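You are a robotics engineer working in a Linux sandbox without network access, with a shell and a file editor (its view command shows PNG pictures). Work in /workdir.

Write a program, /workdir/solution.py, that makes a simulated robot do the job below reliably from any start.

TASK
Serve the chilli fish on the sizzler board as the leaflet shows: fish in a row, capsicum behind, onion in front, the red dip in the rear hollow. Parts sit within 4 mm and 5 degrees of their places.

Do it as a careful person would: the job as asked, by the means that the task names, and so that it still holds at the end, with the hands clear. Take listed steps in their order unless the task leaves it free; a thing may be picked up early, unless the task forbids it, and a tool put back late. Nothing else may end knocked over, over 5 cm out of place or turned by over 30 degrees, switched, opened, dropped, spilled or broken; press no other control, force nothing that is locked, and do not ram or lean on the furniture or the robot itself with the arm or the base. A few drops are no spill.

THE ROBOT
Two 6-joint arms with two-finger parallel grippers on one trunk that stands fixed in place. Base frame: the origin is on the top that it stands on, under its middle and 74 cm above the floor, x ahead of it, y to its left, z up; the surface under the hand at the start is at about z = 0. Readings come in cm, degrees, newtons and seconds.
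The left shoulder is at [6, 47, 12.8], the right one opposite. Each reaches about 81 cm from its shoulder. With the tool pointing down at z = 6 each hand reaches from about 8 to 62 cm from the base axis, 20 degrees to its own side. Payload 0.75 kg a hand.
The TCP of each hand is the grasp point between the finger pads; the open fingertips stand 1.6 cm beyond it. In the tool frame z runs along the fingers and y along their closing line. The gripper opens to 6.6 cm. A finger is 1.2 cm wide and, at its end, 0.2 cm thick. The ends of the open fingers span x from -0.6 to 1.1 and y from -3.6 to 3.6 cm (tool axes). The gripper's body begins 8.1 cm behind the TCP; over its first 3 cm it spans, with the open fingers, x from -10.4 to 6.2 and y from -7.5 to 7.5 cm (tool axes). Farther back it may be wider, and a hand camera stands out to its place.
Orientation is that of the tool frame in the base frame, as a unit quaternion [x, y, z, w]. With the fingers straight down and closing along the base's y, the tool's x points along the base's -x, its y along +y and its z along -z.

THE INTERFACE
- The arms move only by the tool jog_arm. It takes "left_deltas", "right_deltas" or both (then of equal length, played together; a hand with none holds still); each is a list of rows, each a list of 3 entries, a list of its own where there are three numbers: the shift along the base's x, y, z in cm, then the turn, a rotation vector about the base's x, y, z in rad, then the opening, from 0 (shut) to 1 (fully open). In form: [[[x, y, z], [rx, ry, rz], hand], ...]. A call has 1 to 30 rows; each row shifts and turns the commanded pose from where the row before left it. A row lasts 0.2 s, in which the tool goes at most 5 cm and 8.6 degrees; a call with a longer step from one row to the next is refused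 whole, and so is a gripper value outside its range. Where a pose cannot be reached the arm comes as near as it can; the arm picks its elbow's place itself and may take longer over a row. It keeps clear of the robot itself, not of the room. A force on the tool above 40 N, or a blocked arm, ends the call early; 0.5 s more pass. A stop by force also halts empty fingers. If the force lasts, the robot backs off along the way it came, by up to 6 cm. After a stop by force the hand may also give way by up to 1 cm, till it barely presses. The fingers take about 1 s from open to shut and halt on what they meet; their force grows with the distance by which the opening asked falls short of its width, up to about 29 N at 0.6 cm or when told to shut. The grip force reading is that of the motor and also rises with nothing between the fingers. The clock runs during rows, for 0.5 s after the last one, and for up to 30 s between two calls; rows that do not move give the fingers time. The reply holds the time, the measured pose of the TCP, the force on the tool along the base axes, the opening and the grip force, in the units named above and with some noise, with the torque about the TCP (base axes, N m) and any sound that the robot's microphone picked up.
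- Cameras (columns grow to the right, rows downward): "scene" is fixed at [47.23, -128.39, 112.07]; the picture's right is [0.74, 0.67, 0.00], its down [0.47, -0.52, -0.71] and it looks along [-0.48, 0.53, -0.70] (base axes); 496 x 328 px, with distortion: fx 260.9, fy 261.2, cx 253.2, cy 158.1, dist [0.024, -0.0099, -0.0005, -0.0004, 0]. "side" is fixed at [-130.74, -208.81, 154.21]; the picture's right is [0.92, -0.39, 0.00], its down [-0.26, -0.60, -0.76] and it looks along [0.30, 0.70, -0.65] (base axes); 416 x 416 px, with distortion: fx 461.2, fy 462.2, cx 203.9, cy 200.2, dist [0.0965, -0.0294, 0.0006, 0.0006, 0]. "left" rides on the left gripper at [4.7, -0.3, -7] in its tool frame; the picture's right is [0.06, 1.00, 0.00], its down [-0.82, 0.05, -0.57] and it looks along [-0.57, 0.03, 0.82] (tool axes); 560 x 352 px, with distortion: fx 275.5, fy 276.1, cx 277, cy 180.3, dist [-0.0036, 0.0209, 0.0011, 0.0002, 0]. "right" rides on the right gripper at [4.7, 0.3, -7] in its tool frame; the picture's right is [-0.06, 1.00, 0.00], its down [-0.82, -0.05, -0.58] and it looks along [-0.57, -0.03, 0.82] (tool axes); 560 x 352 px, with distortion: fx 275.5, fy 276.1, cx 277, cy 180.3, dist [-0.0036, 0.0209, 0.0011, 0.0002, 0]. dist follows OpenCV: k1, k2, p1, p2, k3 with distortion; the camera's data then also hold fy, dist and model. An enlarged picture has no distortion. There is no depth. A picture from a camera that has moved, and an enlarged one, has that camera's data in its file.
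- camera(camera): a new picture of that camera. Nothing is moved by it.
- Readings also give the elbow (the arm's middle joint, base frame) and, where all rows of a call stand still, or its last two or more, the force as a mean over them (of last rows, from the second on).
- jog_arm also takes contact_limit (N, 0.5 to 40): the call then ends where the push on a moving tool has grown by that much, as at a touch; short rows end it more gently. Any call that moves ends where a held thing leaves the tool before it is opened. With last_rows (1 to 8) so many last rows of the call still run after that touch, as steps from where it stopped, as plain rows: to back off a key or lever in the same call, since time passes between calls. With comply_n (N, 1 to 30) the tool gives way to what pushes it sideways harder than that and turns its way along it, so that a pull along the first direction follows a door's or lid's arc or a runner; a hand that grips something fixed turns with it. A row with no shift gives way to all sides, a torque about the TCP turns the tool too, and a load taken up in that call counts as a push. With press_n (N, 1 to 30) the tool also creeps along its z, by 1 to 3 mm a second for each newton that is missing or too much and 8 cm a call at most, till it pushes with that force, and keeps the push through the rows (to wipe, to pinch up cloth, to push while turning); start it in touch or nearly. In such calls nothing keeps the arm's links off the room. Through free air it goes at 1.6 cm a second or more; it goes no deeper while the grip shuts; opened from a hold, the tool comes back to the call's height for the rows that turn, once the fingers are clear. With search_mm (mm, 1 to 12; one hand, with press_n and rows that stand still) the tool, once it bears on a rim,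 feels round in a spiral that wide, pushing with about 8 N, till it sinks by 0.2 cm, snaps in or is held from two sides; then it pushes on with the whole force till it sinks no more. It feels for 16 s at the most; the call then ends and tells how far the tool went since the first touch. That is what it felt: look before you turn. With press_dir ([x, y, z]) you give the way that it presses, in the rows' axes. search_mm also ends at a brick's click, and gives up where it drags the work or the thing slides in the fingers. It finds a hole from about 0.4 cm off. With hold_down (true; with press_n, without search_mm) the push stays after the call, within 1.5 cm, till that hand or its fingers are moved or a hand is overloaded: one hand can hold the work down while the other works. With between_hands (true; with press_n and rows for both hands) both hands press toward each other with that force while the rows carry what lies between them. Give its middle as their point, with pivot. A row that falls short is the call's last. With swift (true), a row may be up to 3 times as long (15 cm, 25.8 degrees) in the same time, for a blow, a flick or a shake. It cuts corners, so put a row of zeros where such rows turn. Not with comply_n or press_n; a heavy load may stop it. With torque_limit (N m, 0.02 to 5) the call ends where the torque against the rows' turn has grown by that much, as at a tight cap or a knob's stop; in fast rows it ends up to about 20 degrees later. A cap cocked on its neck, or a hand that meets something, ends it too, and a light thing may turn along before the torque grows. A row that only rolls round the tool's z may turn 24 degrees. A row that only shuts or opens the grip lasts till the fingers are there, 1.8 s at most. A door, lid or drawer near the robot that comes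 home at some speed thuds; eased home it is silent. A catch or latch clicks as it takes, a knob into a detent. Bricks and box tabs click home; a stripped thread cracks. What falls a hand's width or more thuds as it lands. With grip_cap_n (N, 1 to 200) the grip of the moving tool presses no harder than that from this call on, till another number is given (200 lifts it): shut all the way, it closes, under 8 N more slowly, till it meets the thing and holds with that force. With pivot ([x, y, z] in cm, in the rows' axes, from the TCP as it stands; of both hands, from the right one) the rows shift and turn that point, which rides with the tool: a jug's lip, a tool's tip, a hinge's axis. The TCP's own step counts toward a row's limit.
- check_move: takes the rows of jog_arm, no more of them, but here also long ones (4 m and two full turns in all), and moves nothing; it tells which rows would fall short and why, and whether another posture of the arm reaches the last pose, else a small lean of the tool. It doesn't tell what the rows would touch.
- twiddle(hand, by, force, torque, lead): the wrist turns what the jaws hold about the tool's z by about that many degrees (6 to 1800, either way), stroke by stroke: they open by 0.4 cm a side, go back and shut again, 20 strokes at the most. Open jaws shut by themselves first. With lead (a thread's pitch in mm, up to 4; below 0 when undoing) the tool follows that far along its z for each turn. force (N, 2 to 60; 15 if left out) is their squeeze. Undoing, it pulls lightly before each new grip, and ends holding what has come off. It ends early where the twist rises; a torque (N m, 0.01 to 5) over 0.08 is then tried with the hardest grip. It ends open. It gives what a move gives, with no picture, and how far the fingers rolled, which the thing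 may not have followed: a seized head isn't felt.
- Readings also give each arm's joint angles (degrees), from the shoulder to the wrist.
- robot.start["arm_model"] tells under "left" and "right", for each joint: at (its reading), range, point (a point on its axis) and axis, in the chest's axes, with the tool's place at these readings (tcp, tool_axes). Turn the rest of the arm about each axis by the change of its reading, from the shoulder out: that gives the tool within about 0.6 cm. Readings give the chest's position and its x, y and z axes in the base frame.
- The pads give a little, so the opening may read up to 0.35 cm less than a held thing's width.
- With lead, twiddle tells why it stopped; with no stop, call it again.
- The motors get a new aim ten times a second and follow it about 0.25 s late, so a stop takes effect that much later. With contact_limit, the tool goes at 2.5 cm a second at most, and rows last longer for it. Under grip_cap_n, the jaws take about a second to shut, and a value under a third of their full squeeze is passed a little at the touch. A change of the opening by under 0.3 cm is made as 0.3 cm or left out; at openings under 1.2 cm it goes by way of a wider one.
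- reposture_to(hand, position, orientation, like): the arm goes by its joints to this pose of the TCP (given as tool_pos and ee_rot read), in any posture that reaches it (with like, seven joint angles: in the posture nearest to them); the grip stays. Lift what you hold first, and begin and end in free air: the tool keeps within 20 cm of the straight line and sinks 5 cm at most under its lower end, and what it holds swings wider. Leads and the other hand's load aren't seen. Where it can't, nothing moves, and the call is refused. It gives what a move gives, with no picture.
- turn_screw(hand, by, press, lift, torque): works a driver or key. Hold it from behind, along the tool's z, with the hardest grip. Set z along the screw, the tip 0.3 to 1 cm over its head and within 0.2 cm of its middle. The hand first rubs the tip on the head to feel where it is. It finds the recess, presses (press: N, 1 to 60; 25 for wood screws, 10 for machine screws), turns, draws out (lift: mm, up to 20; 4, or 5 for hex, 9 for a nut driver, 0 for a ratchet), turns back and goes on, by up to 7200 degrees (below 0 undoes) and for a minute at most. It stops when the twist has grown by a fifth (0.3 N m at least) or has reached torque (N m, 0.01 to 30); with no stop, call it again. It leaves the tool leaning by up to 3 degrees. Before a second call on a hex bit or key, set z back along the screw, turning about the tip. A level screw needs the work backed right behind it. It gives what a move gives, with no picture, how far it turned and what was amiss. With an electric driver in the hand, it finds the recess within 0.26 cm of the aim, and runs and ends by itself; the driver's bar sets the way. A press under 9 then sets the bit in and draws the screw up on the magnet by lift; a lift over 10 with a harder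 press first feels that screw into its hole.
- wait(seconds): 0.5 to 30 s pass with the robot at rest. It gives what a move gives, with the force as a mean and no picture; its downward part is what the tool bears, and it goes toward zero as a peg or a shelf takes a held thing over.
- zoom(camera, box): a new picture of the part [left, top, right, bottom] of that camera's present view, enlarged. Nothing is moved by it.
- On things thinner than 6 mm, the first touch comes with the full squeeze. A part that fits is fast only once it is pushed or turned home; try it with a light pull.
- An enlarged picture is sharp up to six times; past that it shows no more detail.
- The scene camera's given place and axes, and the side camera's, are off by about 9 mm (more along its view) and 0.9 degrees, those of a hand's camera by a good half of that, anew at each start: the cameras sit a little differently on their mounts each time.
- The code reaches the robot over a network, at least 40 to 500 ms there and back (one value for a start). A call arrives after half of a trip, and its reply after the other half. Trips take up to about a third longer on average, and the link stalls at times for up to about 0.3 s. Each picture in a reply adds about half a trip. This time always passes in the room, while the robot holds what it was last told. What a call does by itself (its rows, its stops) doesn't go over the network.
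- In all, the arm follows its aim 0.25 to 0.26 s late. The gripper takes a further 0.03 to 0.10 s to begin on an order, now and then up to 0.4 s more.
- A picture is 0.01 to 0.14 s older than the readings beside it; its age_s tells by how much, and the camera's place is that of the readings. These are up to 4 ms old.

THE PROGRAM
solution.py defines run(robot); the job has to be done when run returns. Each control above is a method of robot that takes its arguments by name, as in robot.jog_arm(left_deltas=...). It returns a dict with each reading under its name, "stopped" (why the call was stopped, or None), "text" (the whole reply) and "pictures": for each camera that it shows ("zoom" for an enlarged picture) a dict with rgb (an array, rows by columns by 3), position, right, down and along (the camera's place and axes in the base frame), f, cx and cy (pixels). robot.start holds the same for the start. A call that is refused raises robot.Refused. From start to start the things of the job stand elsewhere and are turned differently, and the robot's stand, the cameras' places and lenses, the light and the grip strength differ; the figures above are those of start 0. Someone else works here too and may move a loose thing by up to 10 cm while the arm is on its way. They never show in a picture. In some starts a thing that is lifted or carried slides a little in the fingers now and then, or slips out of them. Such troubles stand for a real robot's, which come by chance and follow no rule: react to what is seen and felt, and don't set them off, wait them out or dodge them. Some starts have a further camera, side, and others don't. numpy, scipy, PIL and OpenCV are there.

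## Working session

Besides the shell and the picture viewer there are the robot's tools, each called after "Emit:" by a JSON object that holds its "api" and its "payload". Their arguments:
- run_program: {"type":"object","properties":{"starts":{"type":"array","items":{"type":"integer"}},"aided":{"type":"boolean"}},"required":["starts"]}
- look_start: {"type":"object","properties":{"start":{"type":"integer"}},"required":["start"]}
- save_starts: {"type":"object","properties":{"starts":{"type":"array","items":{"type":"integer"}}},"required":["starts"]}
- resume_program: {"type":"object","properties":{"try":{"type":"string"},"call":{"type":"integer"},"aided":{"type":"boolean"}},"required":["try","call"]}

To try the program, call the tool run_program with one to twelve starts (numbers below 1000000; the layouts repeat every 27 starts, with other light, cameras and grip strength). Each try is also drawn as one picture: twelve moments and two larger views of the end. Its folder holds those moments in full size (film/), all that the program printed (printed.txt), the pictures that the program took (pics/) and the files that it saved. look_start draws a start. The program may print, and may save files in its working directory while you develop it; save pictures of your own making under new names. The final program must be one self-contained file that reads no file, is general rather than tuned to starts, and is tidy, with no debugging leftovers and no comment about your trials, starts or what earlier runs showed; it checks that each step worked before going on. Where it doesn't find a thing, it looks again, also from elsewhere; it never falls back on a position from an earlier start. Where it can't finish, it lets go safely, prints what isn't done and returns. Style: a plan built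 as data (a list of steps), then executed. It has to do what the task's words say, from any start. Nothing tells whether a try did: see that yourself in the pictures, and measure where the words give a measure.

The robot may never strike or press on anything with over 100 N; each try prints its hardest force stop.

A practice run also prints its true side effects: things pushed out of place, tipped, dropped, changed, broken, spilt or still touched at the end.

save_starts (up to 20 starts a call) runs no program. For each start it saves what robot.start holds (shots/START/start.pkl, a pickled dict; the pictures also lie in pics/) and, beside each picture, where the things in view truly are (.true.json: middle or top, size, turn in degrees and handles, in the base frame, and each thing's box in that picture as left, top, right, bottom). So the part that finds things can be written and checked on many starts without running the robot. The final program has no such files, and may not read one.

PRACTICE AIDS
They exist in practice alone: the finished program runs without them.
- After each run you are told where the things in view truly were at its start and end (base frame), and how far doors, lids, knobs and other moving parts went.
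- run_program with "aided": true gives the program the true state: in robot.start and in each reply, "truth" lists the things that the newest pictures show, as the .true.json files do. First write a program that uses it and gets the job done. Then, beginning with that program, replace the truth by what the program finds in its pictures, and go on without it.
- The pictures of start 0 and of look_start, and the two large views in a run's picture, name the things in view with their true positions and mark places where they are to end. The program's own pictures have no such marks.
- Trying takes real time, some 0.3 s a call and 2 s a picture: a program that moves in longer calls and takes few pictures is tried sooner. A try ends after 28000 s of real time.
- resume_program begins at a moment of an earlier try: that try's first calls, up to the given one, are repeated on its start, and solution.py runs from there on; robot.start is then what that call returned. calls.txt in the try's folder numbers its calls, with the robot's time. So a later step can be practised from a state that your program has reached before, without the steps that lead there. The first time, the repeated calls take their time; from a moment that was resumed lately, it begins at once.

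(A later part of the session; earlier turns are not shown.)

```bash
cd /workdir; cat src/60_scene.py src/65_route.py src/50_calib.py
```

```text
# ------------------------------------------------------------------ the table and what is on it

class Thing:
    def __init__(self, kind, frame):
        self.kind, self.frame = kind, frame
        self.upright = not kind.lies        # whether it is known not to have tumbled

    def cloud(self):
        return place(self.frame, self.kind.cloud)

    def levels(self):
        return [place(self.frame, level) for level in self.kind.levels]

    def outside(self, spot):
        """How far a spot lies outside of the thing, seen from above; below 0 within it."""
        hull = cv2.convexHull(np.float32(self.cloud()[:, :2]))
        return -cv2.pointPolygonTest(hull, (float(spot[0]), float(spot[1])), True)


class Relief:
    """A map of heights, from the levels of some bodies."""
    cell, corner, size = 0.1, np.array([0.0, -80.0]), (800, 1600)

    def __init__(self, bodies):
        self.maps = {0: np.zeros(self.size, np.float32)}
        for levels in bodies:
            layer = np.zeros(self.size, np.float32)
            for level in levels:
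                corners = np.int32((level[:, :2] - self.corner) / self.cell * 16)[:, ::-1]
                cv2.fillConvexPoly(layer, np.ascontiguousarray(corners), float(level[:, 2].max()), shift=4)
            np.maximum(self.maps[0], layer, out=self.maps[0])

    def top(self, points, keep=0):
        """The greatest height within keep cm of points; the least if keep is below 0."""
        if keep not in self.maps:
            disc = cv2.getStructuringElement(cv2.MORPH_ELLIPSE, (2 * round(abs(keep) / self.cell) + 1,) * 2)
            self.maps[keep] = (cv2.dilate if keep > 0 else cv2.erode)(self.maps[0], disc)
        cells = np.clip(np.rint((points[..., :2] - self.corner) / self.cell), 0, np.array(self.size) - 1).astype(int)
        return self.maps[keep][cells[..., 0], cells[..., 1]]


def cloth_levels(views):
    """The outline of the napkin, as something to keep the fingers off."""
    overhead = Overhead(views, "is cloth", 0.5)
    labels, count = ndimage.label(ndimage.binary_opening(closed(np.float32(overhead.value)) > 0.5, iterations=5))
    sizes = np.bincount(labels.ravel())[1:]
    if count == 0 or sizes.max() * overhead.cell ** 2 < 80:
        return []
    return [at_height(cv2.convexHull(np.float32(overhead.grid[labels == sizes.argmax() + 1][:, :2]))[:, 0], 0.9)]


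class Scene:
    """The things on the table as last seen, all standing level at the height of what is under them.

    With tumbled, a patch of the right colour counts as a thing even if the upright outline does not fit it.
    """

    def __init__(self, views, before=None, tumbled=False):
        self.things, self.fixtures = [], before.fixtures if before else []
        for kind in KINDS.values():
            self.find(kind, views, before.all(kind.name) if before else [])
            if self.all("board") and not self.fixtures:
                shoulders = [at_height(circle(13) + view.arm.shoulder[:2], 1.1) for view in (views[0], views[-1])]
                self.fixtures = [shoulders, self.leaflet_levels(), cloth_levels(views)]
        for kind in KINDS.values():
            if tumbled and kind.lies and kind.name in self.missing():
                self.add(kind, [(score, patch) for patch, score in self.patches(kind, views, 0.12)])

    def all(self, name):
        return [thing for thing in self.things if thing.kind.name == name]

    def one(self, name):
        if not self.all(name):
            raise Trouble("the %s is not to be seen" % name)
        return self.all(name)[0]

    def missing(self):
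        return [name for name, kind in KINDS.items() if len(self.all(name)) < kind.count]

    def leaflet_levels(self):
        """The leaflet leans back behind the board: steps that keep the hands out of that space."""
        x, y = self.one("board").frame[:2, 3]
        return [at_height(rounded_box(40, 44, 1) + [x + 36 + 0.72 * z, y], z + 1) for z in range(26)]

    def relief(self, without=None):
        return Relief(self.fixtures + [thing.levels() for thing in self.things if thing is not without])

    def bearers(self, kind):
        """The things that one of a kind may stand on."""
        return [thing for thing in self.things if thing.kind.bears and thing.kind is not kind and kind.grips]

    def bearer_of(self, thing):
        """What a thing stands on, or else the bearer nearest to it."""
        spot = place(thing.frame, thing.kind.middle)
        return min(self.bearers(thing.kind), key=lambda bearer: (max(bearer.outside(spot), 0), -bearer.frame[2, 3]))

    def standing(self, kind, frame):
        """A pose set level on what lies under it."""
        spread = block((-0.25, 0, 0.25), (-0.25, 0, 0.25), [0]) * [kind.blot.length, kind.blot.width, 0]
        foot = place(frame, kind.middle + spread)
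        result = levelled(frame, kind.middle)
        result[2, 3] = np.median(Relief([thing.levels() for thing in self.bearers(kind)]).top(foot))
        return result

    def in_front(self, thing):
        """The clouds of the things that may hide some of a thing."""
        return [other.cloud() for other in self.things
                if other is not thing and other.kind.grips and not (other.kind.bears and thing.kind.grips)]

    def patches(self, kind, views, least, besides=None):
        """The free patches that have a kind's colour and size, each with its score of at least so much."""
        blot, found = kind.blot, []
        floor = Relief([thing.levels() for thing in self.bearers(kind)]).top(Overhead.grid)
        overhead = Overhead(views, blot.colour, ndimage.median_filter(floor, 7) + blot.z)
        if kind.grips:
            green = kind.name in ("dish", "lime", "capsicum")
            overhead.value[Relief(self.fixtures).top(overhead.grid, 0.8) > (0 if green else 1)] = 0
            sweeps = [[0] if kind.turns > 2 else range(0, 180, 5 if blot.length > 6 else 20)]
        else:
            sweeps = [range(-135, -45, 3), range(-45, 45, 3)]
        for yaws in sweeps:
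            found += [(frame, score) for frame, score in overhead.find(blot.length, blot.width, yaws, kind.count + 8)
                      if score > least and not self.taken(kind, frame, besides)][:kind.count + 1]
        return found

    def find(self, kind, views, earlier):
        """Adds the things of a kind that the views show: where they last were, or else where their colour is."""
        fits = [self.refine(kind, thing.frame, views) for thing in earlier]
        candidates = [(found.share ** 2, found.frame) for found in fits if found.share > 0.5]
        note("keep", kind.name, np.array([found.share for found in fits]))  #DBG
        if sum(found.share > 0.7 for found in fits) < kind.count:
            for patch, score in self.patches(kind, views, 0.3):
                found = self.settle(kind, patch, views)
                note("find", kind.name, "%.2f" % score, patch[:2, 3], "%.2f" % found.share)  #DBG
                if found.share > 0.45:
                    candidates.append((score * found.share, found.frame))
        self.add(kind, candidates)

    def add(self, kind, candidates):
        """Adds the things of a kind that are still missing, at the free poses with the best scores."""
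        for _, frame in sorted(candidates, key=lambda candidate: -candidate[0]):
            if kind.name in self.missing() and not self.taken(kind, frame @ flat(kind.blot.x)):
                self.things.append(Thing(kind, self.standing(kind, frame)))

    def taken(self, kind, patch, besides=None):
        """Whether a patch of colour belongs to a fixture or to a thing already found."""
        spot = patch[:3, 3]
        if self.fixtures and Relief(self.fixtures).top(spot) > 1:
            return True
        rivals = [thing for thing in self.things if thing is not besides and not kind.may_lie_on(thing.kind)]
        return any(thing.outside(spot) < 0.3 for thing in rivals)

    def refine(self, kind, frame, views):
        """Fits a kind's outline near a pose, in the views that show that place best."""
        chosen = nearest(views, place(frame, kind.middle), 3 if kind.grips else 10)
        for reach in (1.0, 0.5):
            found = fit(kind.afar, chosen, self.standing(kind, frame), (1, 1, 0.1, 0.005, 0.005, 0.3), reach,
                        self.in_front(Thing(kind, frame)), kind.middle)
            frame = found.frame
        return found

    def settle(self, kind, patch, views):
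        """Fits a kind's outline, either way round, to a patch of its colour."""
        fits = [self.refine(kind, patch @ flat(yaw=side) @ flat(-kind.blot.x), views)
                for side in ((0, 180) if kind.turns == 1 else (0,))]
        if kind.name == "spoon":
            return max(fits, key=lambda found: edge_strength(
                BOWL_SHAPE, nearest(views, place(found.frame, BOWL_SHAPE.points.mean(0))), found.frame))
        return max(fits, key=lambda found: found.share)

    def examine(self, thing, views):
        """Finds, from some close views, how a thing lies that may have tumbled."""
        kind, fits = thing.kind, []
        patches = [patch for patch, _ in self.patches(kind, views, 0.12, thing) if apart(patch, thing.frame) < 4]
        if not patches:
            raise Trouble("the %s is not where it was" % kind.name)
        others = [other.cloud() for other in self.things if other.kind.turns > 2 and other is not thing]
        for lie in kind.lies:
            frame = self.standing(kind, patches[0]) @ pose(kind.middle) @ lie @ pose(-kind.middle)
            for reach in (1.0, 0.5):
                found = fit(kind.body, views, frame, (0.8, 0.8, 0.6, 0.3, 0.3, 0.3), reach, others, kind.middle)
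                frame = found.frame
            fits.append(found)
        found = max(fits, key=lambda found: found.share + 0.03 * (tilt_of(found.frame) < 12))
        note("   examine", kind.name, "best %.2f tilt %d" % (found.share, tilt_of(found.frame)), "upright %.2f" % max([0] + [f.share for f in fits if tilt_of(f.frame) < 12]), found.frame[:3, 3], truly(views[-1], thing, found.frame))  #DBG
        if found.share < 0.5:
            raise Trouble("it cannot be made out how the %s lies" % kind.name)
        axis = found.frame[:3, 0] if kind.turns == 1 else np.cross(UP, found.frame[:3, 2])
        level = flat(*place(found.frame, kind.middle), np.degrees(np.arctan2(axis[1], axis[0])))
        thing.frame = self.standing(kind, level)
        lie = inverse(thing.frame) @ found.frame
        thing.upright = tilt_of(lie) < 12 and lie[2, 3] < 0.7
        if not thing.upright:
            thing.kind = Tumbled(kind, lie)

    def align(self, view, bearer, spot):
        """Corrects the arm's drift so that, round a spot, a bearer shows where it is known to stand. Gives the doubt."""
        pivot = place(inverse(bearer.frame), spot)
        sigma, others = (0.3, 0.3, 0.15, 0.01, 0.01, 0.01), self.in_front(bearer)
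        found = best((fit(bearer.kind.shape, [view], bearer.frame, sigma, reach, others, pivot) for reach in (0.8, 0.3)), 0.7)
        note("   align", bearer.kind.name, "%.2f %d %.2f" % found[1:], offset(bearer.frame @ pose(pivot), found.frame @ pose(pivot)) * [1, 1, 1, 57, 57, 57])  #DBG
        if bearer.kind.name == "tray":
            if found.count < 40 or np.linalg.norm(place(found.frame, pivot) - spot) > 0.6:
                return np.inf
        elif found.share < 0.4 and found.count > 30:
            raise Trouble("the %s is not where it was" % bearer.kind.name)
        if found.share < 0.55:
            return np.inf
        view.arm.drift = bearer.frame @ inverse(found.frame) @ view.arm.drift
        view.update()
        return found.doubt

    def sight(self, thing, view, reach=0.7, search=False):
        """Fits a standing thing in a view, where it was last seen or, with search, a little to any side."""
        kind, others = thing.kind, self.in_front(thing)
        sigma = (0.6, 0.6, 0.12, 0.01, 0.01, 0.2 if kind.turns == 1 else 0.001)
        shifts = at_height(np.r_[[[0, 0]], circle(0.9, 6)[:6 * search]], 0)
        return best((fit(kind.shape, [view], moved(thing.frame, shift), sigma, reach, others, kind.middle)
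                     for shift in shifts), 0.68)


def nearest(views, spot, count=3):
    """The views that show a spot from nearest and most steeply."""
    def merit(view):
        ring = spot + at_height(circle(2.5, 8), 0)
        return view.sees(ring).mean() ** 2 * unit(view.eye - spot)[2] ** 3 / np.linalg.norm(view.eye - spot)
    return sorted(views, key=merit)[-count:]


# ------------------------------------------------------------------ choosing grips and ways

# A place for a thing: its pose on the bearer that it is measured against, and what using it costs in a plan.
Station = collections.namedtuple("Station", "bearer frame cost")
Leg = collections.namedtuple("Leg", "arm grip start end cost")

LEG_COST = 5.0
BOARD_RESTS = [(9.2, -7.7), (9.6, 8.2)]
TRAY_RESTS = [(x, y) for x in (-7.5, 0, 7.5) for y in (-10, -3.5, 3.5, 10)]


def rests(scene, thing, relief):
    """Free, level places on the board and the trays where a thing can wait for another grip."""
    spots = [(bearer, spot) for bearer in scene.all("board") for spot in BOARD_RESTS]
    spots += [(bearer, spot) for bearer in scene.all("tray") for spot in TRAY_RESTS]
    inside = np.vstack([thing.kind.cloud * share for share in (1.1, 0.7, 0.4)])
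    floors, stations = Relief([bearer.levels() for bearer in scene.bearers(thing.kind)]), []
    for bearer, spot in spots:
        for yaw in range(0, 360, 30):
            frame = bearer.frame @ flat(*spot, 0, yaw)
            frame[2, 3] = floors.top(frame[:3, 3])
            footprint = place(frame, inside)
            even = relief.top(footprint, 0.35).max() - floors.top(place(frame, inside * 0.6)).min() < 0.05
            if even and frame[2, 3] in (np.float32(0.4), 2.0):
                stations.append(Station(bearer, frame, 0.0))
    return stations


def room_costs(kind, frames, grips, relief):
    """For grips on a thing at some poses, the index of the most room that the hand finds; len(ROOMS) for none."""
    rooms = np.full(len(grips), len(ROOMS))
    for index in reversed(range(len(ROOMS))):
        chosen = np.flatnonzero(rooms == index + 1)
        points = kind.hands[index][grips[chosen]] @ frames[chosen, :3, :3].transpose(0, 2, 1) + frames[chosen, None, :3, 3]
        clear = (points[..., 2] + kind.brush > relief.top(points, ROOMS[index].keep) + 0.12).all(1)
        rooms[chosen[clear]] = index
    return rooms


def room_for(kind, frame, grip, relief):
    index = room_costs(kind, frame[None], np.array([[other is grip for other in kind.grips].index(True)]), relief)[0]
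    return ROOMS[index] if index < len(ROOMS) else None


def shunned(tools, mishaps, spread=1):
    """A cost on tool poses near those at which something went wrong."""
    cost = np.zeros(tools.shape[:-2])
    for mishap in mishaps:
        distance = np.linalg.norm(tools[..., :3, 3] - mishap[:3, 3], axis=-1)
        twist = np.linalg.norm(tools[..., :3, :3] - mishap[:3, :3], axis=(-2, -1))
        cost += 2.5 * np.exp(-((distance / 0.7) ** 2 + (twist / 0.4) ** 2) / spread ** 2)
    return cost


def first_leg(scene, arms, thing, goal, mishaps):
    """The first pick and put of the cheapest route that takes a thing to a station, by way of rests if need be.

    A tumbled thing is rolled over at a rest instead, best on a free part of a tray.
    """
    kind, relief = thing.kind, scene.relief(thing)
    turns = [flat(yaw=yaw) for yaw in np.arange(kind.turns) * 360 / kind.turns]
    between = rests(scene, thing, relief)
    if isinstance(kind, Tumbled):
        rolls = [(kind.righted(80), 0.0), (kind.righted(66), 1.5)]
        ends = [Station(rest.bearer, rest.frame @ roll, cost + 6 * (relief.top(rest.frame[:3, 3], 4.0) > 0.5))
                for roll, cost in rolls for rest in between]
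    else:
        ends = [goal._replace(frame=goal.frame @ spin) for spin in turns]
    stations = [Station(None, thing.frame @ spin, np.inf) for spin in turns] + ends + between
    starts, goals = slice(0, len(turns)), slice(len(turns), len(turns) + len(ends))
    frames = np.array([station.frame for station in stations])
    tools = frames[:, None] @ np.array([grip.tool for grip in kind.grips])
    costs = np.array([2 * np.maximum(arm.strain(tools), arm.strain(moved(tools, 5 * UP))) for arm in arms])
    where, which = np.nonzero(np.isfinite(costs).any(0))
    rooms = np.concatenate([room_costs(kind, frames[where[first:first + 500]], which[first:first + 500], relief)
                            for first in range(0, len(where) + 1, 500)])
    costs[:, where, which] += np.array([room.cost for room in ROOMS] + [np.inf])[rooms]
    costs += shunned(tools, mishaps) + [grip.cost / 2 + LEG_COST / 2 for grip in kind.grips]
    extra = np.array([station.cost for station in stations])
    to_go = np.full(len(stations), np.inf)
    for _ in range(4):
        to_go[goals] = 0
        onward = costs + (to_go + extra)[:, None]
        to_go = (costs + onward.min(1, keepdims=True)).min((0, 2))
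    total = costs[:, starts] + onward.min(1, keepdims=True)
    arm, start, grip = np.unravel_index(total.argmin(), total.shape)
    return Leg(arms[arm], kind.grips[grip], frames[start], stations[onward[arm, :, grip].argmin()], total.min())


# ------------------------------------------------------------------ calibration

def finger_edges(gap):
    points, tangents = [], []
    for side in (1, -1):
        corners = finger_points(FINGER, gap, side)
        for start, count, low, high in ((0, 20, 0, 0.96), (2, 6, 0.2, 0.8), (3, 24, 0.03, 1)):
            edge = corners[start + 1] - corners[start]
            points.append(corners[start] + np.linspace(low, high, count)[:, None] * edge)
            tangents.append(np.tile(edge * side, (count, 1)))
    return np.vstack(points), np.vstack(tangents)


def calibrate_mount(arm, views):
    """Finds how the camera sits on the hand from the fingers' edges. Tells what share of them fit."""
    points, tangents = finger_edges(views[0].gap)
    dark = np.min([view.colour("dark") for view in views], axis=0)
    view, nothing = copy.copy(views[0]), np.zeros(dark.shape, np.uint8)
    view.frame = arm.given_mount
    normals, soft = view.normals(points, tangents), cv2.GaussianBlur(dark, (0, 0), 2)
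    grid = np.arange(-1.2, 1.21, 0.15)
    shifts = np.stack(np.meshgrid(grid, grid, 1.4 * grid), -1).reshape(-1, 3)
    pixels = view.project(points - shifts[:, None])
    contrast = (sample(soft, pixels - 4 * normals) - sample(soft, pixels + 4 * normals)).sum(1)
    view.frame = moved(view.frame, shifts[contrast.argmax()])
    for reach in (8, 5, 3, 3):
        normals = view.normals(points, tangents)
        visible, found, pixels = find_edges(view, dark, points, normals, reach, nothing)
        for _ in range(3):
            errors = ((view.project(points) - pixels) * normals).sum(1)[found]
            slope = view.slope(points, normals)[found]
            jacobian = -np.c_[slope, np.cross(points[found] - view.eye, slope)]
            step = robust_step(jacobian / 0.5, errors / 0.5, reach / 2, offset(arm.given_mount, view.frame),
                               [0.45] * 3 + [0.007] * 3)
            view.frame = shifted(view.frame, step)
    arm.mount = view.frame
    return (np.abs(errors) < 1).sum() / max(visible.sum(), 1)


def calibrate_joints(views, board):
    """Fits the arms' joint biases and the board's pose to the board's outline in all views."""
    arms = list({view.arm.side: view.arm for view in views}.values())
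    sigma = np.r_[np.tile(np.radians([1.2, 0.7, 0.7, 3, 2, 4]), len(arms)), 5, 5, 0.3]
    for reach in (24, 24, 16, 10, 6, 4, 3):
        matches = [match_outline(BOARD_SHAPE, view, board, reach) for view in views]
        for _ in range(3):
            blocks, errors = [], []
            for view, match in zip(views, matches):
                points = place(board, match.points)
                slope = view.slope(points, match.normals)
                _, joints, axes = view.arm.forward(view.reading + view.arm.bias)
                block = np.zeros((len(points), len(sigma)))
                column = 6 * arms.index(view.arm)
                block[:, column:column + 6] = -(np.cross(axes, points[:, None] - joints) * slope[:, None]).sum(2)
                block[:, -3:] = np.c_[slope[:, :2], np.cross(points - board[:3, 3], slope)[:, 2]]
                blocks.append(block)
                errors.append(((view.project(points) - match.pixels) * match.normals).sum(1))
            prior = np.r_[np.concatenate([arm.bias for arm in arms]), 0, 0, 0]
            step = robust_step(np.vstack(blocks), np.concatenate(errors), max(reach / 4, 1.0), prior, sigma)
            for arm, change in zip(arms, step[:-3].reshape(-1, 6)):
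                arm.bias = arm.bias + change
            board = shifted(board, np.r_[step[-3:-1], 0, 0, 0, step[-1]])
            for view in views:
                view.update()
    shares = [(np.abs(error) < 2).sum() / max(match.expected, 1) for error, match in zip(errors, matches)]
    return board, shares
```

```bash
cd /workdir; cat src/40_shapes.py src/45_sight.py; cat dev/mk2.sh dev/x9.py dev/c8.py
```

```text
# ------------------------------------------------------------------ shapes

def table(text, columns):
    return np.array(text.split(), float).reshape(-1, columns) / 100


def circle(radius, count=48):
    angles = np.linspace(0, 2 * np.pi, count + 1)
    return radius * np.c_[np.cos(angles), np.sin(angles)]


def resample(polygon, spacing):
    """Evenly spaced points round a polygon, and their tangents."""
    loop = np.vstack([polygon, polygon[:1]])
    way = np.r_[0, np.cumsum(np.linalg.norm(np.diff(loop, axis=0), axis=1))]
    marks = np.arange(spacing / 2, way[-1], spacing)
    before, points, after = (np.transpose([np.interp((marks + shift) % way[-1], way, axis) for axis in loop.T])
                             for shift in (-0.1, 0, 0.1))
    return points, unit(after - before)


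def rounded_box(length, width, radius):
    arcs = [circle(radius, 32)[8 * k:8 * k + 9] + [x * (length / 2 - radius), y * (width / 2 - radius)]
            for k, (x, y) in enumerate(((1, 1), (-1, 1), (-1, -1), (1, -1)))]
    return np.vstack(arcs)


def block(x, y, z):
    return np.stack(np.meshgrid(x, y, z), -1).reshape(-1, 3).astype(float)


def toward_eye(points, eye, z):
    """Where the lines from points to the eye pass the level z."""
    return points + (eye - points) * ((z - points[:, 2:]) / (eye[2] - points[:, 2:]))


class Shape:
    """The look of a thing, in a frame whose origin lies under the thing's middle.

    outline() tells what a view should show of its edge: points of the shape, and their outward normals in
    the picture. Its fringe is by how many pixels its colour reaches beyond that edge.
    """
    colour, fringe = None, 0.0

    def colour_at(self, frame):
        return self.colour


class Patch(Shape):
    """A level patch of one colour."""

    def __init__(self, polygon, z, colour, spacing=0.5, fringe=0.0):
        points, tangents = resample(polygon, spacing)
        self.points, self.tangents = at_height(points, z), at_height(tangents, 0)
        self.colour, self.fringe = colour, fringe

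    def shown(self, eye):
        return self.points, self.tangents

    def outline(self, view, frame):
        points, tangents = self.shown(place(inverse(frame), view.eye))
        return points, view.normals(place(frame, points), tangents @ frame[:3, :3].T)


class Slab(Patch):
    """An upright slab: of a side that faces the camera, the lower edge bounds it."""

    def shown(self, eye):
        facing = ((eye - self.points) * np.cross(self.tangents, UP)).sum(1) > 0
        return self.points * np.where(facing[:, None], [1, 1, 0], 1), self.tangents


class Leaf(Patch):
    """The cabbage leaf, as far as the dish's wall lets it show."""

    def shown(self, eye):
        clear = (np.abs(toward_eye(self.points, eye, 2.0)[:, :2]) < [11.0, 6.6]).all(1)
        return self.points[clear], self.tangents[clear]


class Dip(Patch):
    """The surface of a dip, as far as it shows through the mouth of its glass."""
    radius, level, top = 2.43, 2.5, 3.4

    def __init__(self, mouth, colour, fringe):
        super().__init__(circle(self.radius), self.level, colour, 0.3, fringe)
        self.mouth, self.rim = mouth, Patch(circle(mouth), self.top, colour, 0.3)

    def shown(self, eye):
        far = np.hypot(*toward_eye(self.points, eye, self.top)[:, :2].T) < self.mouth
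        near = np.hypot(*toward_eye(self.rim.points, eye, self.level)[:, :2].T) < self.radius
        return np.r_[self.points[far], self.rim.points[near]], np.r_[self.tangents[far], self.rim.tangents[near]]


class Skin(Shape):
    """A curved surface of one colour: a grid whose rows run anticlockwise and follow each other upward."""

    def __init__(self, grid, colour, fringe):
        self.points, self.colour, self.fringe = np.reshape(grid, (-1, 3)), colour, fringe
        index = np.arange(len(self.points)).reshape(np.shape(grid)[:2])
        self.faces = np.stack([index[:-1, :-1], index[:-1, 1:], index[1:, 1:], index[1:, :-1]], -1).reshape(-1, 4)

    def outline(self, view, frame):
        pixels, count = np.clip(view.project(place(frame, self.points)), -2000, 2000), len(self.points)
        first, second = (pixels[self.faces[:, k + 2]] - pixels[self.faces[:, k]] for k in (0, 1))
        faces = self.faces[first[:, 0] * second[:, 1] < first[:, 1] * second[:, 0]]
        mask = np.zeros(view.size[::-1], np.uint8)
        for corners in np.int32(np.round(pixels * 16))[faces]:
            cv2.fillConvexPoly(mask, corners, 1, shift=4)
        start, end = faces.ravel(), np.roll(faces, -1, 1).ravel()
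        along = pixels[end] - pixels[start]
        normals = unit(along @ [[0, 1], [-1, 0]])
        keep = ~np.isin(start * count + end, end * count + start) & (np.linalg.norm(along, axis=1) > 0.5)
        keep &= sample(mask, (pixels[start] + pixels[end]) / 2 + 2 * normals, 0) == 0
        return (self.points[start[keep]] + self.points[end[keep]]) / 2, normals[keep]


# A fish piece's radii as shares of an ellipsoid's: 40 round each of 8 latitudes.
FISH_RADII = table("""
    113 120 123 132 138 130 122 120 117 111 104 102 100 101 104 109 115 117 115 114
    111 115 118 114 117 120 121 116 106 109 115 113 114 120 134 132 120 114 110 106
     97 107 112 114 128 125 116 112 104  98  95  95  92  95  98 100 101 101 100 100
     97  97  97 100 104 105 106 104  98  95  98 100 104 117 125 120 113 105 100  96
     87  92  99 101 105 105 100  98  92  90  90  91  91  93  93  93  97  98  97  94
     89  88  88  90  94  99  98  99  91  88  90  93  97 120 123 106 103  99  93  90
     86  86  92  96  98  97  94  95  92  93  93  96  93  92  94  95  98 100  99 102
     96  90  91  89  98 106 104 103  96  90  92  93  95  99 104 101  95  93  91  87
     87  89  94 100 102 100 100 102 102 102  99  98  91  97 100 101 104 116 113 104
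    102  94  94  93 100 114 118 114 108  96  98 100 104 106 103 102  98  95  92  87
     95 102 108 111 109 110 115 120 113 108 107 104  96 100 102 104 110 114 121 119
    103 100  99  99 101 107 110 110 110 104  99 102 109 113 111 105 102 100  98  96
    111 113 115 120 122 126 125 121 115 108 102  99  97 101 105 108 113 118 123 121
    111 109 107 106 104 102 103 103 105 106 102  99 102 107 109 107 109 109 109 110
    105 106 107 108 109 110 110 109 107 104 102 100  98  99 101 103 105 107 110 109
    106 104 103 102 101 100 100 101 102 102 101 100 101 102 103 102 103 104 104 105
""", 40)

LEAF_EDGE = table("""
     927 -309   918 -192   940 -117   974   83   984  205   959  244   891  303   884  323   882  373   869  394
     847  407   737  427   716  447   690  490   646  510   465  507   315  534   160  544  -176  540  -292  525
    -431  494  -638  497  -667  487  -731  441  -860  427  -885  417  -899  398  -894  306  -942  243  -956  198
    -890 -172  -898 -209  -927 -272  -932 -307  -911 -341  -845 -383  -828 -447  -802 -470  -755 -478  -633 -471
    -595 -478  -518 -509  -463 -517  -152 -497   177 -504   406 -532   488 -533   545 -520   627 -486   731 -479
     776 -469   798 -448   804 -390   812 -376   900 -338
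""", 2)


def fish_skin():
    latitudes = np.radians([-90, -54, -42, -28, -12, 4, 19, 33, 48, 66, 90])
    radii = np.r_[np.outer([1.0, 1.22], np.ones(40)), FISH_RADII, np.full((1, 40), 0.95)]
    radii = np.pad(radii, ((0, 0), (0, 1)), "wrap")
    sphere = np.array([at_height(circle(np.cos(angle), 40), np.sin(angle)) for angle in latitudes])
    return Skin(sphere * radii[..., None] * [2.3, 1.55, 1.22] + [0.01, 0.04, 1.22], "red", -1.0)


CHUNK_CORNERS = np.array([[-1.23, -0.93], [1.21, -1.23], [-1.905, 0.99], [1.905, 1.23]])


def chunk_arch(length=1.0, top=1.705, fall=0.885):
    """The skin of a vegetable chunk arches over its four corners."""
    narrow, wide = (np.linspace(*ends, 13) for ends in (CHUNK_CORNERS[:2], CHUNK_CORNERS[2:]))
    arch = top - fall * np.linspace(-1, 1, 13) ** 2
    return np.array([at_height(row * [length, 1], arch) for row in np.linspace(narrow, wide, 8)])


def chunk_body(colour):
    """A whole chunk: a tube of skin and inner face, shut at both ends."""
    skin, inner = chunk_arch(), chunk_arch(0.87, 1.0, 0.83)
    skin, inner = (np.r_[(skin + inner)[:1] / 2, face, (skin + inner)[-1:] / 2] for face in (skin, inner))
    return Skin(np.hstack([skin, inner[:, ::-1], skin[:, :1]]), colour, 0.0)


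class Posed(Shape):
    """A shape at some pose in its frame."""

    def __init__(self, shape, lie):
        self.shape, self.lie, self.colour, self.fringe = shape, lie, shape.colour, shape.fringe

    def outline(self, view, frame):
        points, normals = self.shape.outline(view, frame @ self.lie)
        return place(self.lie, points), normals


class Spoon(Shape):
    """Its handle stands out on a pale ground. On the board its sides mirror the wood, and the bowl stands out."""
    colour, fringe = "steel", 0.5

    def __init__(self):
        square = resample(np.array([[-20, -4], [20, -4], [20, 4], [-20, 4]]), 2)[0] / [20, 4]
        square = np.vstack([square, square[:1]])
        profile = (0.08, 0), (0, 0.2), (0, 1.22), (0.15, 1.42), (0.665, 1.42)
        self.handle = Skin([at_height(square * [4.335 - inset, 0.665 - inset] + [5.035, 0], z) for inset, z in profile],
                           self.colour, self.fringe)
        self.top = Patch(rounded_box(8.65, 1.23, 0.2) + [4.96, 0], 1.25, self.colour, 0.4)
        self.bowl = Patch(circle(1.0)[3:-3] * [2.8, 2.0] + [-6.63, 0], 1.2, self.colour, 0.4)

    def colour_at(self, frame):
        return "grey" if frame[2, 3] > 0.9 else "steel"

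    def outline(self, view, frame):
        parts = (self.top, self.bowl) if self.colour_at(frame) == "grey" else (self.handle,)
        return [np.vstack(rows) for rows in zip(*(part.outline(view, frame) for part in parts))]


BOARD_SHAPE = Slab(rounded_box(36.6, 22.0, 1.3), 2.0, "wood")
BOWL_SHAPE = Patch(circle(1.0) * [2.7, 1.9] + [-6.7, 0], 1.0, "light")


# ------------------------------------------------------------------ finding and measuring

Match = collections.namedtuple("Match", "points normals pixels expected")
Fit = collections.namedtuple("Fit", "frame share count doubt")


def match_outline(shape, view, frame, reach, blocked=None):
    """Pairs the outline of a shape at a pose with the edges that a view shows near it."""
    points, normals = shape.outline(view, frame)
    field = view.colour(shape.colour_at(frame))
    visible, found, pixels = find_edges(view, field, place(frame, points), normals, reach, blocked)
    return Match(points[found], normals[found], pixels[found], visible.sum())


def cover(view, clouds):
    """The pixels behind the fingers and behind other things, which are given as convex clouds of points."""
    mask = np.zeros(view.hidden.shape, np.uint8)
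    for cloud in clouds:
        if view.local(cloud)[:, 2].mean() > 2:
            cv2.fillConvexPoly(mask, cv2.convexHull(np.int32(np.clip(view.project(cloud), -20000, 20000))), 1)
    return np.maximum(view.hidden, cv2.dilate(mask, np.ones((5, 5), np.uint8)))


def fit(shape, views, guess, sigma, reach=0.5, others=(), pivot=(0, 0, 0)):
    """The pose at which a shape's outline lies on the edges in some views, within reach cm of a guess.

    sigma tells how far the guess may be off at the shape's pivot: three shifts and three turns (rad).
    The result also tells what share of the outline in view fits, how many of its points are in view,
    and by how many cm a pixel's error could move the pivot sideways.
    """
    frame, about, fringe = guess, pose(pivot), shape.fringe
    scales = [view.focal / np.linalg.norm(view.eye - place(guess, pivot)) for view in views]
    covers = [cover(view, others) for view in views]
    for width in (reach, reach, reach / 2, min(reach / 3, 0.2), 0.12):
        reaches = [max(3, round(width * scale)) for scale in scales]
        matches = [match_outline(shape, view, frame, *rest) for view, *rest in zip(views, reaches, covers)]
        for _ in range(2):
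            blocks, errors = [], []
            for view, match in zip(views, matches):
                points = place(frame, match.points)
                slope = view.slope(points, match.normals)
                blocks.append(np.c_[slope, np.cross(points - place(frame, pivot), slope), np.ones(len(points))])
                errors.append(((view.project(points) - match.pixels) * match.normals).sum(1) + fringe)
            errors = np.concatenate(errors)
            prior = np.r_[offset(guess @ about, frame @ about), fringe - shape.fringe]
            step = robust_step(np.vstack(blocks), errors, max(reaches) / 3, prior, [*sigma, 0.4])
            frame, fringe = shifted(frame @ about, step[:6]) @ inverse(about), fringe + step[6]
    fitting = np.exp(-0.5 * (errors / max(1.3, 0.06 * max(scales))) ** 2)
    jacobian = np.vstack(blocks) * fitting[:, None]
    spread = np.linalg.inv(jacobian.T @ jacobian + np.diag(np.r_[sigma, 0.4] ** -2))[:2, :2]
    count = sum(match.expected for match in matches)
    return Fit(frame, fitting.sum() / max(count, 20), count, np.linalg.norm(spread, 2) ** 0.5)


def best(fits, enough):
    """The first of some fits whose share is enough, or else the best of them."""
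    tried = []
    for found in fits:
        tried.append(found)
        if found.share > enough:
            break
    return max(tried, key=lambda found: found.share)


class Trace(Shape):
    """The outline of a thing just as one view showed it. It holds for later views from the same side."""

    def __init__(self, shape, view, frame, others):
        match = match_outline(shape, view, frame, 4, cover(view, others))
        rays = at_height((match.pixels - view.centre) / view.focal, 1)
        self.points = place(inverse(frame) @ view.frame, rays * view.local(place(frame, match.points))[:, 2:])
        self.normals, self.colour = match.normals, shape.colour_at(frame)

    def outline(self, view, frame):
        return self.points, self.normals


def edge_strength(shape, views, frame):
    """How clearly an outline shows as an edge, whether the inside is the darker or the lighter."""
    strengths = [0.0]
    for view in views:
        points, normals = shape.outline(view, frame)
        points = place(frame, points)
        steps = np.arange(-4, 4.1)[:, None] * view.focal / np.linalg.norm(view.eye - frame[:3, 3]) / 12
        lines = view.project(points)[:, None] + steps * normals[:, None]
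        strengths += list(np.abs(np.diff(sample(view.colour(shape.colour), lines))).max(1)[view.sees(points)])
    return np.percentile(strengths, 35)


class Overhead:
    """A map of one colour seen from above, pieced together from views."""
    cell = 0.4
    grid = np.stack(np.broadcast_arrays(*np.meshgrid(np.arange(8, 62, cell), np.arange(-72, 76, cell)), 0.0), -1)

    def __init__(self, views, colour, heights):
        points = self.grid + np.asarray(heights)[..., None] * UP
        total, self.seen = np.zeros(points.shape[:2]), np.zeros(points.shape[:2])
        for view in views:
            pixels = view.project(points)
            steep = np.clip(unit(view.eye - points)[..., 2] - 0.45, 0, 1)
            weight = (sample(view.hidden, pixels, 1) < 0.5) * steep ** 4
            total += weight * sample(view.colour(colour), pixels)
            self.seen += weight
        self.value = total / (self.seen + 1e-12)

    def find(self, length, width, yaws, count, border=1.1):
        """The level poses at which the colour best fills a box and not its border, each with its score up to 1."""
        votes = np.float32(np.where(self.seen > 1e-7, 2 * self.value - 1, 0 if length > 15 else -1))
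        half = int((np.hypot(length, width) / 2 + border) / self.cell) + 2
        grid = np.stack(np.meshgrid(*[np.arange(-half, half + 1) * self.cell] * 2), -1)
        radius, scores = min(length / 2, width / 2, 2.5), []
        for yaw in yaws:
            local = np.abs(grid @ flat(yaw=yaw)[:2, :2]) - [length / 2 - radius, width / 2 - radius]
            beyond = np.linalg.norm(np.maximum(local, 0), axis=-1) + np.minimum(local.max(-1), 0) - radius
            inside, outside = (beyond < 0) & (beyond > -3), (beyond > border / 3) & (beyond < border * 4 / 3)
            kernel = np.float32(inside / inside.sum() - outside / outside.sum()) / 2
            scores.append(cv2.filter2D(votes, -1, kernel, borderType=cv2.BORDER_CONSTANT))
        best, turns, found = np.max(scores, 0), np.argmax(scores, 0), []
        for _ in range(count):
            spot = np.unravel_index(best.argmax(), best.shape)
            found.append((flat(*self.grid[spot][:2], 0, yaws[turns[spot]]), best[spot]))
            best[np.linalg.norm(self.grid - self.grid[spot], axis=-1) < max(2.6, length / 2)] = -1
        return found


#!/bin/bash
cd /workdir; cat src/[1-8]*.py dev/log.py dev/dbg.py $1 > solution.py; python3 -m py_compile solution.py
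import os
SPOIL={}
_serve=Waiter.serve
def spoil(w,thing,n,sign):
    real=Tumbled.righted
    for k in range(n):
        w.inspect(thing,lambda f:False)
        if not isinstance(thing.kind,Tumbled): thing.kind=Tumbled(thing.kind,np.eye(4));s=sign
        else: s=-np.sign(thing.kind.lie[1,2])
        def away(self,most):
            f=pose(rotation=turn([s*np.radians(most if thing.kind.name!='lime' else 40),0,0]))@pose(-self.middle);return moved(f,(.1-place(f,self.points)[:,2].min())*UP)
        Tumbled.righted=away
        try: leg=first_leg(w.scene,w.arms,thing,None,[])
        finally: Tumbled.righted=real
        note('SPOIL',thing.kind.name,k,leg.cost);thing.frame=leg.start;thing.upright=False
        w.pick(leg.arm,thing,leg.grip);w.put(leg.end)
    raise Trouble('spoiled')
def _s(w,step):
    b=w.arms[0].robot.board['centre']
    if step is PLAN[0] and not SPOIL:
        note('cwd',os.getcwd());SPOIL[0]=0
        if np.hypot(b[0]-B2[0],b[1]-B2[1])<.06: SPOIL.update({PLAN[3]:(2,1),PLAN[6]:(1,1),PLAN[8]:(2,-1)})
        if np.hypot(b[0]-B10[0],b[1]-B10[1])<.06: SPOIL.update({PLAN[2]:(1,-1),PLAN[7]:(2,1),PLAN[9]:(1,-1)})
    if step in SPOIL: spoil(w,w.choose(step),*SPOIL.pop(step))
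    _serve(w,step)
Waiter.serve=_s
B2=[35.5, 7.4, 1.0]
B10=[34.1, 13.7, 1.0]
from lib import *
import lib
from b2 import things
log=load('runs/013_start7');arms=list(mkarms(log).values())
def scene_of(n):
    S=Scene.__new__(Scene);S.things=[];T=things(n)
    for k in KINDS.values():
        for t in T:
            if k.name in t['name']: S.things.append(Thing(k,tpose(t,True)))
    D=S.one('dish');S.things.append(Thing(KINDS['tray'],D.frame@flat(0,-3.7,-.4,-90)))
    S.fixtures=[S.leaflet_levels()];return S
if __name__=='__main__':
  for n in map(int,sys.argv[1:]):
    S=scene_of(n);done=[];s='';t0=time.time()
    for st in PLAN:
        b=S.one(st.on);G=Station(b,b.frame@flat(*st.seat),0.)
        L=[t for t in S.all(st.what) if t not in done]
        if not L: s+=' |none';continue
        t=min(L,key=lambda t:first_leg(S,arms,t,G,[]).cost) if len(L)>1 else L[0]
        s+=' |'+st.what[:3]
        for k in range(4):
            g=first_leg(S,arms,t,G,[])
            if np.isinf(g.cost): s+=' FAIL';break
            if k==0: s+='%.0f'%g.cost
            s+=' %s%d%s'%(g.arm.side[0],round(tilt_of(g.grip.tool@pose(rotation=DOWN))),'' if g.end.bearer is b and apart(g.end.frame,G.frame)<.1 else '>'+g.end.bearer.kind.name[0])
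            t.frame=g.end.frame
            if apart(t.frame,G.frame)<.1: break
        t.frame=G.frame;done.append(t)
    print(n,'%.0fs'%(time.time()-t0),s,flush=True)
```

```bash
cd /workdir; diff old/src_019/55_kinds.py src/55_kinds.py; cat dev/sl.py | head -40; (time python3 dev/c8.py 0 1 2 3 4 5 6 7 8 9 10 11 12 13) 2>&1 | cut -c1-260
```

```text
5c5,6
< # How far a finger opens beyond a thing, how far it then keeps from others, and what that costs in a plan.
---
> # How far a finger opens beyond a thing, how far it then keeps from others (below 0: it may ease them aside),
> # and what that costs in a plan.
7c8
< ROOMS = [Room(0.7, 0.35, 0.0), Room(0.45, 0.2, 0.6), Room(0.27, 0.1, 2.0), Room(0.2, 0.0, 7.0)]
---
> ROOMS = [Room(0.7, 0.35, 0.0), Room(0.45, 0.2, 0.6), Room(0.27, 0.1, 2.0), Room(0.2, 0.0, 7.0), Room(0.2, -0.3, 10.0)]
52c53
<     shape is its outline in a picture and blot the patch of colour that it is found by. levels are its
---
>     shape is its outline in a picture, afar that in a survey, and blot the patch of colour that it is found by. levels are its
61c62
<                  brush=0.0, rubs=(), drop=0.0):
---
>                  afar=None, brush=0.0, rubs=(), drop=0.0):
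63c64
<         self.grips, self.force, self.bears, self.turns = grips, force, bears, turns
---
>         self.grips, self.force, self.bears, self.turns, self.afar = grips, force, bears, turns, afar or shape
110c111,112
<     lengthwise = pinches((0, 0.25, 0.8), 90, 3.6, {0.35: 0, 0.55: 1.0}, 0.2)
---
>     corners = pinches((0, 1.0, 0.8), 90, 3.8, {0.25: 0, 0.45: 1.0}, 0.2)
>     flanks = pinches((0, 0.35, 0.8), 90, 3.65, {0.25: 0}, 1.5, leans=(-10, 0, 10))
113c115
<                 lengthwise + across, body=chunk_body("is " + name), lies=PIECE_LIES)
---
>                 corners + flanks + across, body=chunk_body("is " + name), lies=PIECE_LIES)
117,118c119,120
<     skin, tips = fish_skin(), {0.6: 0, 1.0: 0.6, 1.45: 4.0}
<     lengthwise = [pinches((0, y, 1.3), 90, 4.55, tips, cost) for y, cost in ((0.2, 0), (-0.2, 0.5), (0.6, 0.7))]
---
>     skin, tips = fish_skin(), {0.4: 0, 0.65: 0.3, 1.0: 0.8, 1.45: 4.0}
>     lengthwise = [pinches((0, y, 1.3), 90, 4.55, tips, cost) for y, cost in ((0.35, 0), (0, 0.6), (0.7, 0.7))]
125,128c127,130
<     face = Patch(circle(1.625), 2.1, "flesh", 0.25)
<     return Kind("lime", 1, face, Blot("is lime", 3.9, 3.9, 2.0, 0), [at_height(circle(2.03), 2.1)],
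<                 pinches((0, 0, 1.9), 0, 4.05, {1.1: 0, 1.5: 1.0}), turns=24, body=face,
<                 lies=lies([0], [(0, 0)]) + lies((0, 90, 180, 270), [(28, 0)]))
---
>     rim = Patch(circle(1.935), 2.2, "pith", 0.25)
>     return Kind("lime", 1, rim, Blot("is lime", 3.9, 3.9, 2.0, 0), [at_height(circle(2.03), 2.2)],
>                 pinches((0, 0, 1.9), 0, 4.05, {1.1: 0, 1.5: 1.0}), turns=24, body=rim,
>                 lies=lies([0], [(0, 0)]) + lies((0, 90, 180, 270), [(28, 0)]), afar=Patch(circle(1.625), 2.15, "flesh", 0.25))
133c135
<     neck = [pinches((x, 0, 0.7), 0, 0.75, {0.45: 0}, 2.5) for x in (-1.0, -2.8)]
---
>     neck = pinches((-0.7, 0, 0.7), 0, 0.75, {0.45: 0}, 5.0)
136c138
<     return Kind("spoon", 1, Spoon(), Blot("is handle", 8.6, 1.6, 1.0, 5.03), levels, sum(handle + neck, []), force=15)
---
>     return Kind("spoon", 1, Spoon(), Blot("is handle", 8.6, 1.6, 1.0, 5.03), levels, sum(handle, neck), force=15)
import pickle,sys,glob,numpy as np,collections
np.set_printoptions(precision=2,suppress=True,linewidth=200)
for run in sorted(sum([glob.glob('/workdir/runs/%s_start*'%p) for p in sys.argv[1:]],[])):
    try: L=pickle.load(open(run+'/log.pkl','rb'))
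    except Exception: continue
    s=''
    for i,e in enumerate(L[:-1]):
        if e['call']=='jog_arm' and 'grip_cap_n' in e['kw']:
            h='left' if 'left_deltas' in e['kw'] else 'right';o=e['out'];n=L[i+1]['out']
            st=None
            for m in L[i+1:i+25]:
                if m['call']=='jog_arm' and m['kw'].get(h+'_deltas',[[0,0,1]])[-1][2]>0: break
                if m['out'].get('stopped'): st=m;break
            s+=' %s%.1f/%.0f'%(h[0],o[h+'_finger_gap'],o[h+'_finger_force'])
            if st: s+='**SLIP(%s,%s,g%.1f,dz%.1f)'%(L.index(st)-i if 0 else [k for k in range(i,i+26) if L[k] is st][0]-i,st['out']['stopped'][11:17],st['out'][h+'_finger_gap'],st['out'][h+'_tool_pos'][2]-o[h+'_tool_pos'][2])
    print(run[-14:],s)
0 40s  |dis6 l19 |fis8 l30 |fis11 r10>b l0 |fis11 r10>b l0 |fis11 r10>b l0 |fis11 r10>b l0 |cap11 r10>b l0 |cap11 r10>b l0 |oni12 r10>b l10 |oni12 r10>b l0 |soy5 l10 |chi6 l20 |spo11 r30 |lim5 l0
1 36s  |dis9 l23 |fis10 r0>b l10 |fis9 r30 |fis7 r30 |fis6 r20 |fis5 r10 |cap11 r0>b l10 |cap8 r30 |oni12 r0>b l20 |oni12 r10>b l10 |soy8 l30 |chi11 l10>b r0 |spo6 r10 |lim7 l20
2 41s  |dis8 l21 |fis10 r0>b l0 |fis10 r0>b l0 |fis10 r0>b l0 |fis8 r30 |fis6 r20 |cap10 r0>b l0 |cap10 r0>b l10 |oni12 r0>b l0 |oni12 r0>b l0 |soy6 l20 |chi8 l30 |spo8 r20 |none
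3 36s  |dis7 l21 |fis10 r0>b l0 |fis10 r0>b l0 |fis10 r0>b l0 |fis8 r30 |fis7 r20 |cap10 r0>b l0 |cap10 r0>b l10 |oni11 r0>b l10 |oni12 r0>b l0 |soy7 l20 |chi8 l30 |spo7 r20 |lim6 l10
4 33s  |dis9 l23 |fis11 r0>b l20 |fis11 r30 |fis8 r30 |fis6 r20 |fis10 r10 |cap12 r0>b l10 |cap8 r30 |oni12 r0>b l20 |oni7 r10 |soy9 l30 |chi12 l20>b r0 |spo6 r10 |lim8 l20
5 37s  |dis7 l19 |fis10 r0>b l0 |fis10 r0>b l0 |fis10 r0>b l0 |fis8 r30 |fis7 r20 |cap10 r0>b l0 |cap10 r0>b l10 |oni11 r0>b l10 |oni11 r30 |soy7 l20 |chi8 l30 |spo7 r20 |lim6 l10
6 29s  |dis11 l18 |fis8 r30 |fis7 r20 |fis6 r10 |fis6 r0 |fis7 r10 |cap12 r30 |cap6 r10 |oni10 r30 |oni7 r10 |soy12 l20>b r0 |chi12 l20>b r0 |spo5 r0 |lim8 l30
7 39s  |dis14 l22 |fis10 r30 |fis8 r30 |fis6 r20 |fis5 r10 |fis8 r10 |cap12 r0>b l20 |cap9 r20 |oni13 r0>b l20 |oni12 r0>b r0 |soy12 l20>b r0 |chi12 l20>b r0 |spo5 r0 |none
8 32s  |dis9 l23 |fis7 r30 |fis6 r20 |fis6 r10 |fis5 r0 |fis7 r10 |cap9 r30 |cap9 r20 |oni8 r20 |oni6 r0 |soy13 l20>b r0 |chi13 l20>b r0 |spo5 r0 |lim9 l30
9 43s  |dis8 l21 |fis11 r0>b l10 |fis11 r0>b l10 |fis8 r30 |fis7 r20 |fis6 r10 |cap11 r0>b l10 |none |oni12 r0>b l20 |oni8 r10 |soy8 l30 |chi11 l20>b r0 |spo16 r10 |lim7 l20
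10 36s  |dis6 l18 |fis7 l20 |fis9 l30 |fis10 r10>b l0 |fis10 r10>b l0 |fis9 r30 |cap11 r10>b l0 |cap11 r10>b l0 |oni12 r10>b l0 |oni12 r10>b l0 |soy5 l10 |chi6 l20 |spo9 r30 |lim5 l0
11 37s  |dis8 l21 |fis10 r0>b l0 |fis10 r0>b l0 |fis10 r0>b l0 |fis8 r30 |fis8 r20 |cap10 r0>b l0 |cap11 r0>b l10 |oni11 r0>b l10 |oni12 r0>b l0 |soy6 l20 |chi8 l30 |spo8 r20 |lim6 l10
12 34s  |dis7 l19 |fis10 r0>b l0 |fis10 r0>b l0 |fis10 r0>b l0 |fis9 r30 |fis8 r20 |cap10 r0>b l0 |cap10 r0>b l0 |oni11 r0>b l10 |oni12 r0>b l0 |soy6 l20 |chi8 l30 |spo7 r20 |lim6 l10
13 21s  |dis8 l21 |fis8 r30 |fis6 r20 |fis5 r10 |fis5 r0 |fis7 r10 |cap9 r30 |cap6 r10 |oni9 r10 |oni7 r10 |soy13 l30>b r0 |chi13 l30>b r0 |spo5 r0 |lim11 l30

real	8m16.785s
user	8m14.719s
sys	0m0.176s
```

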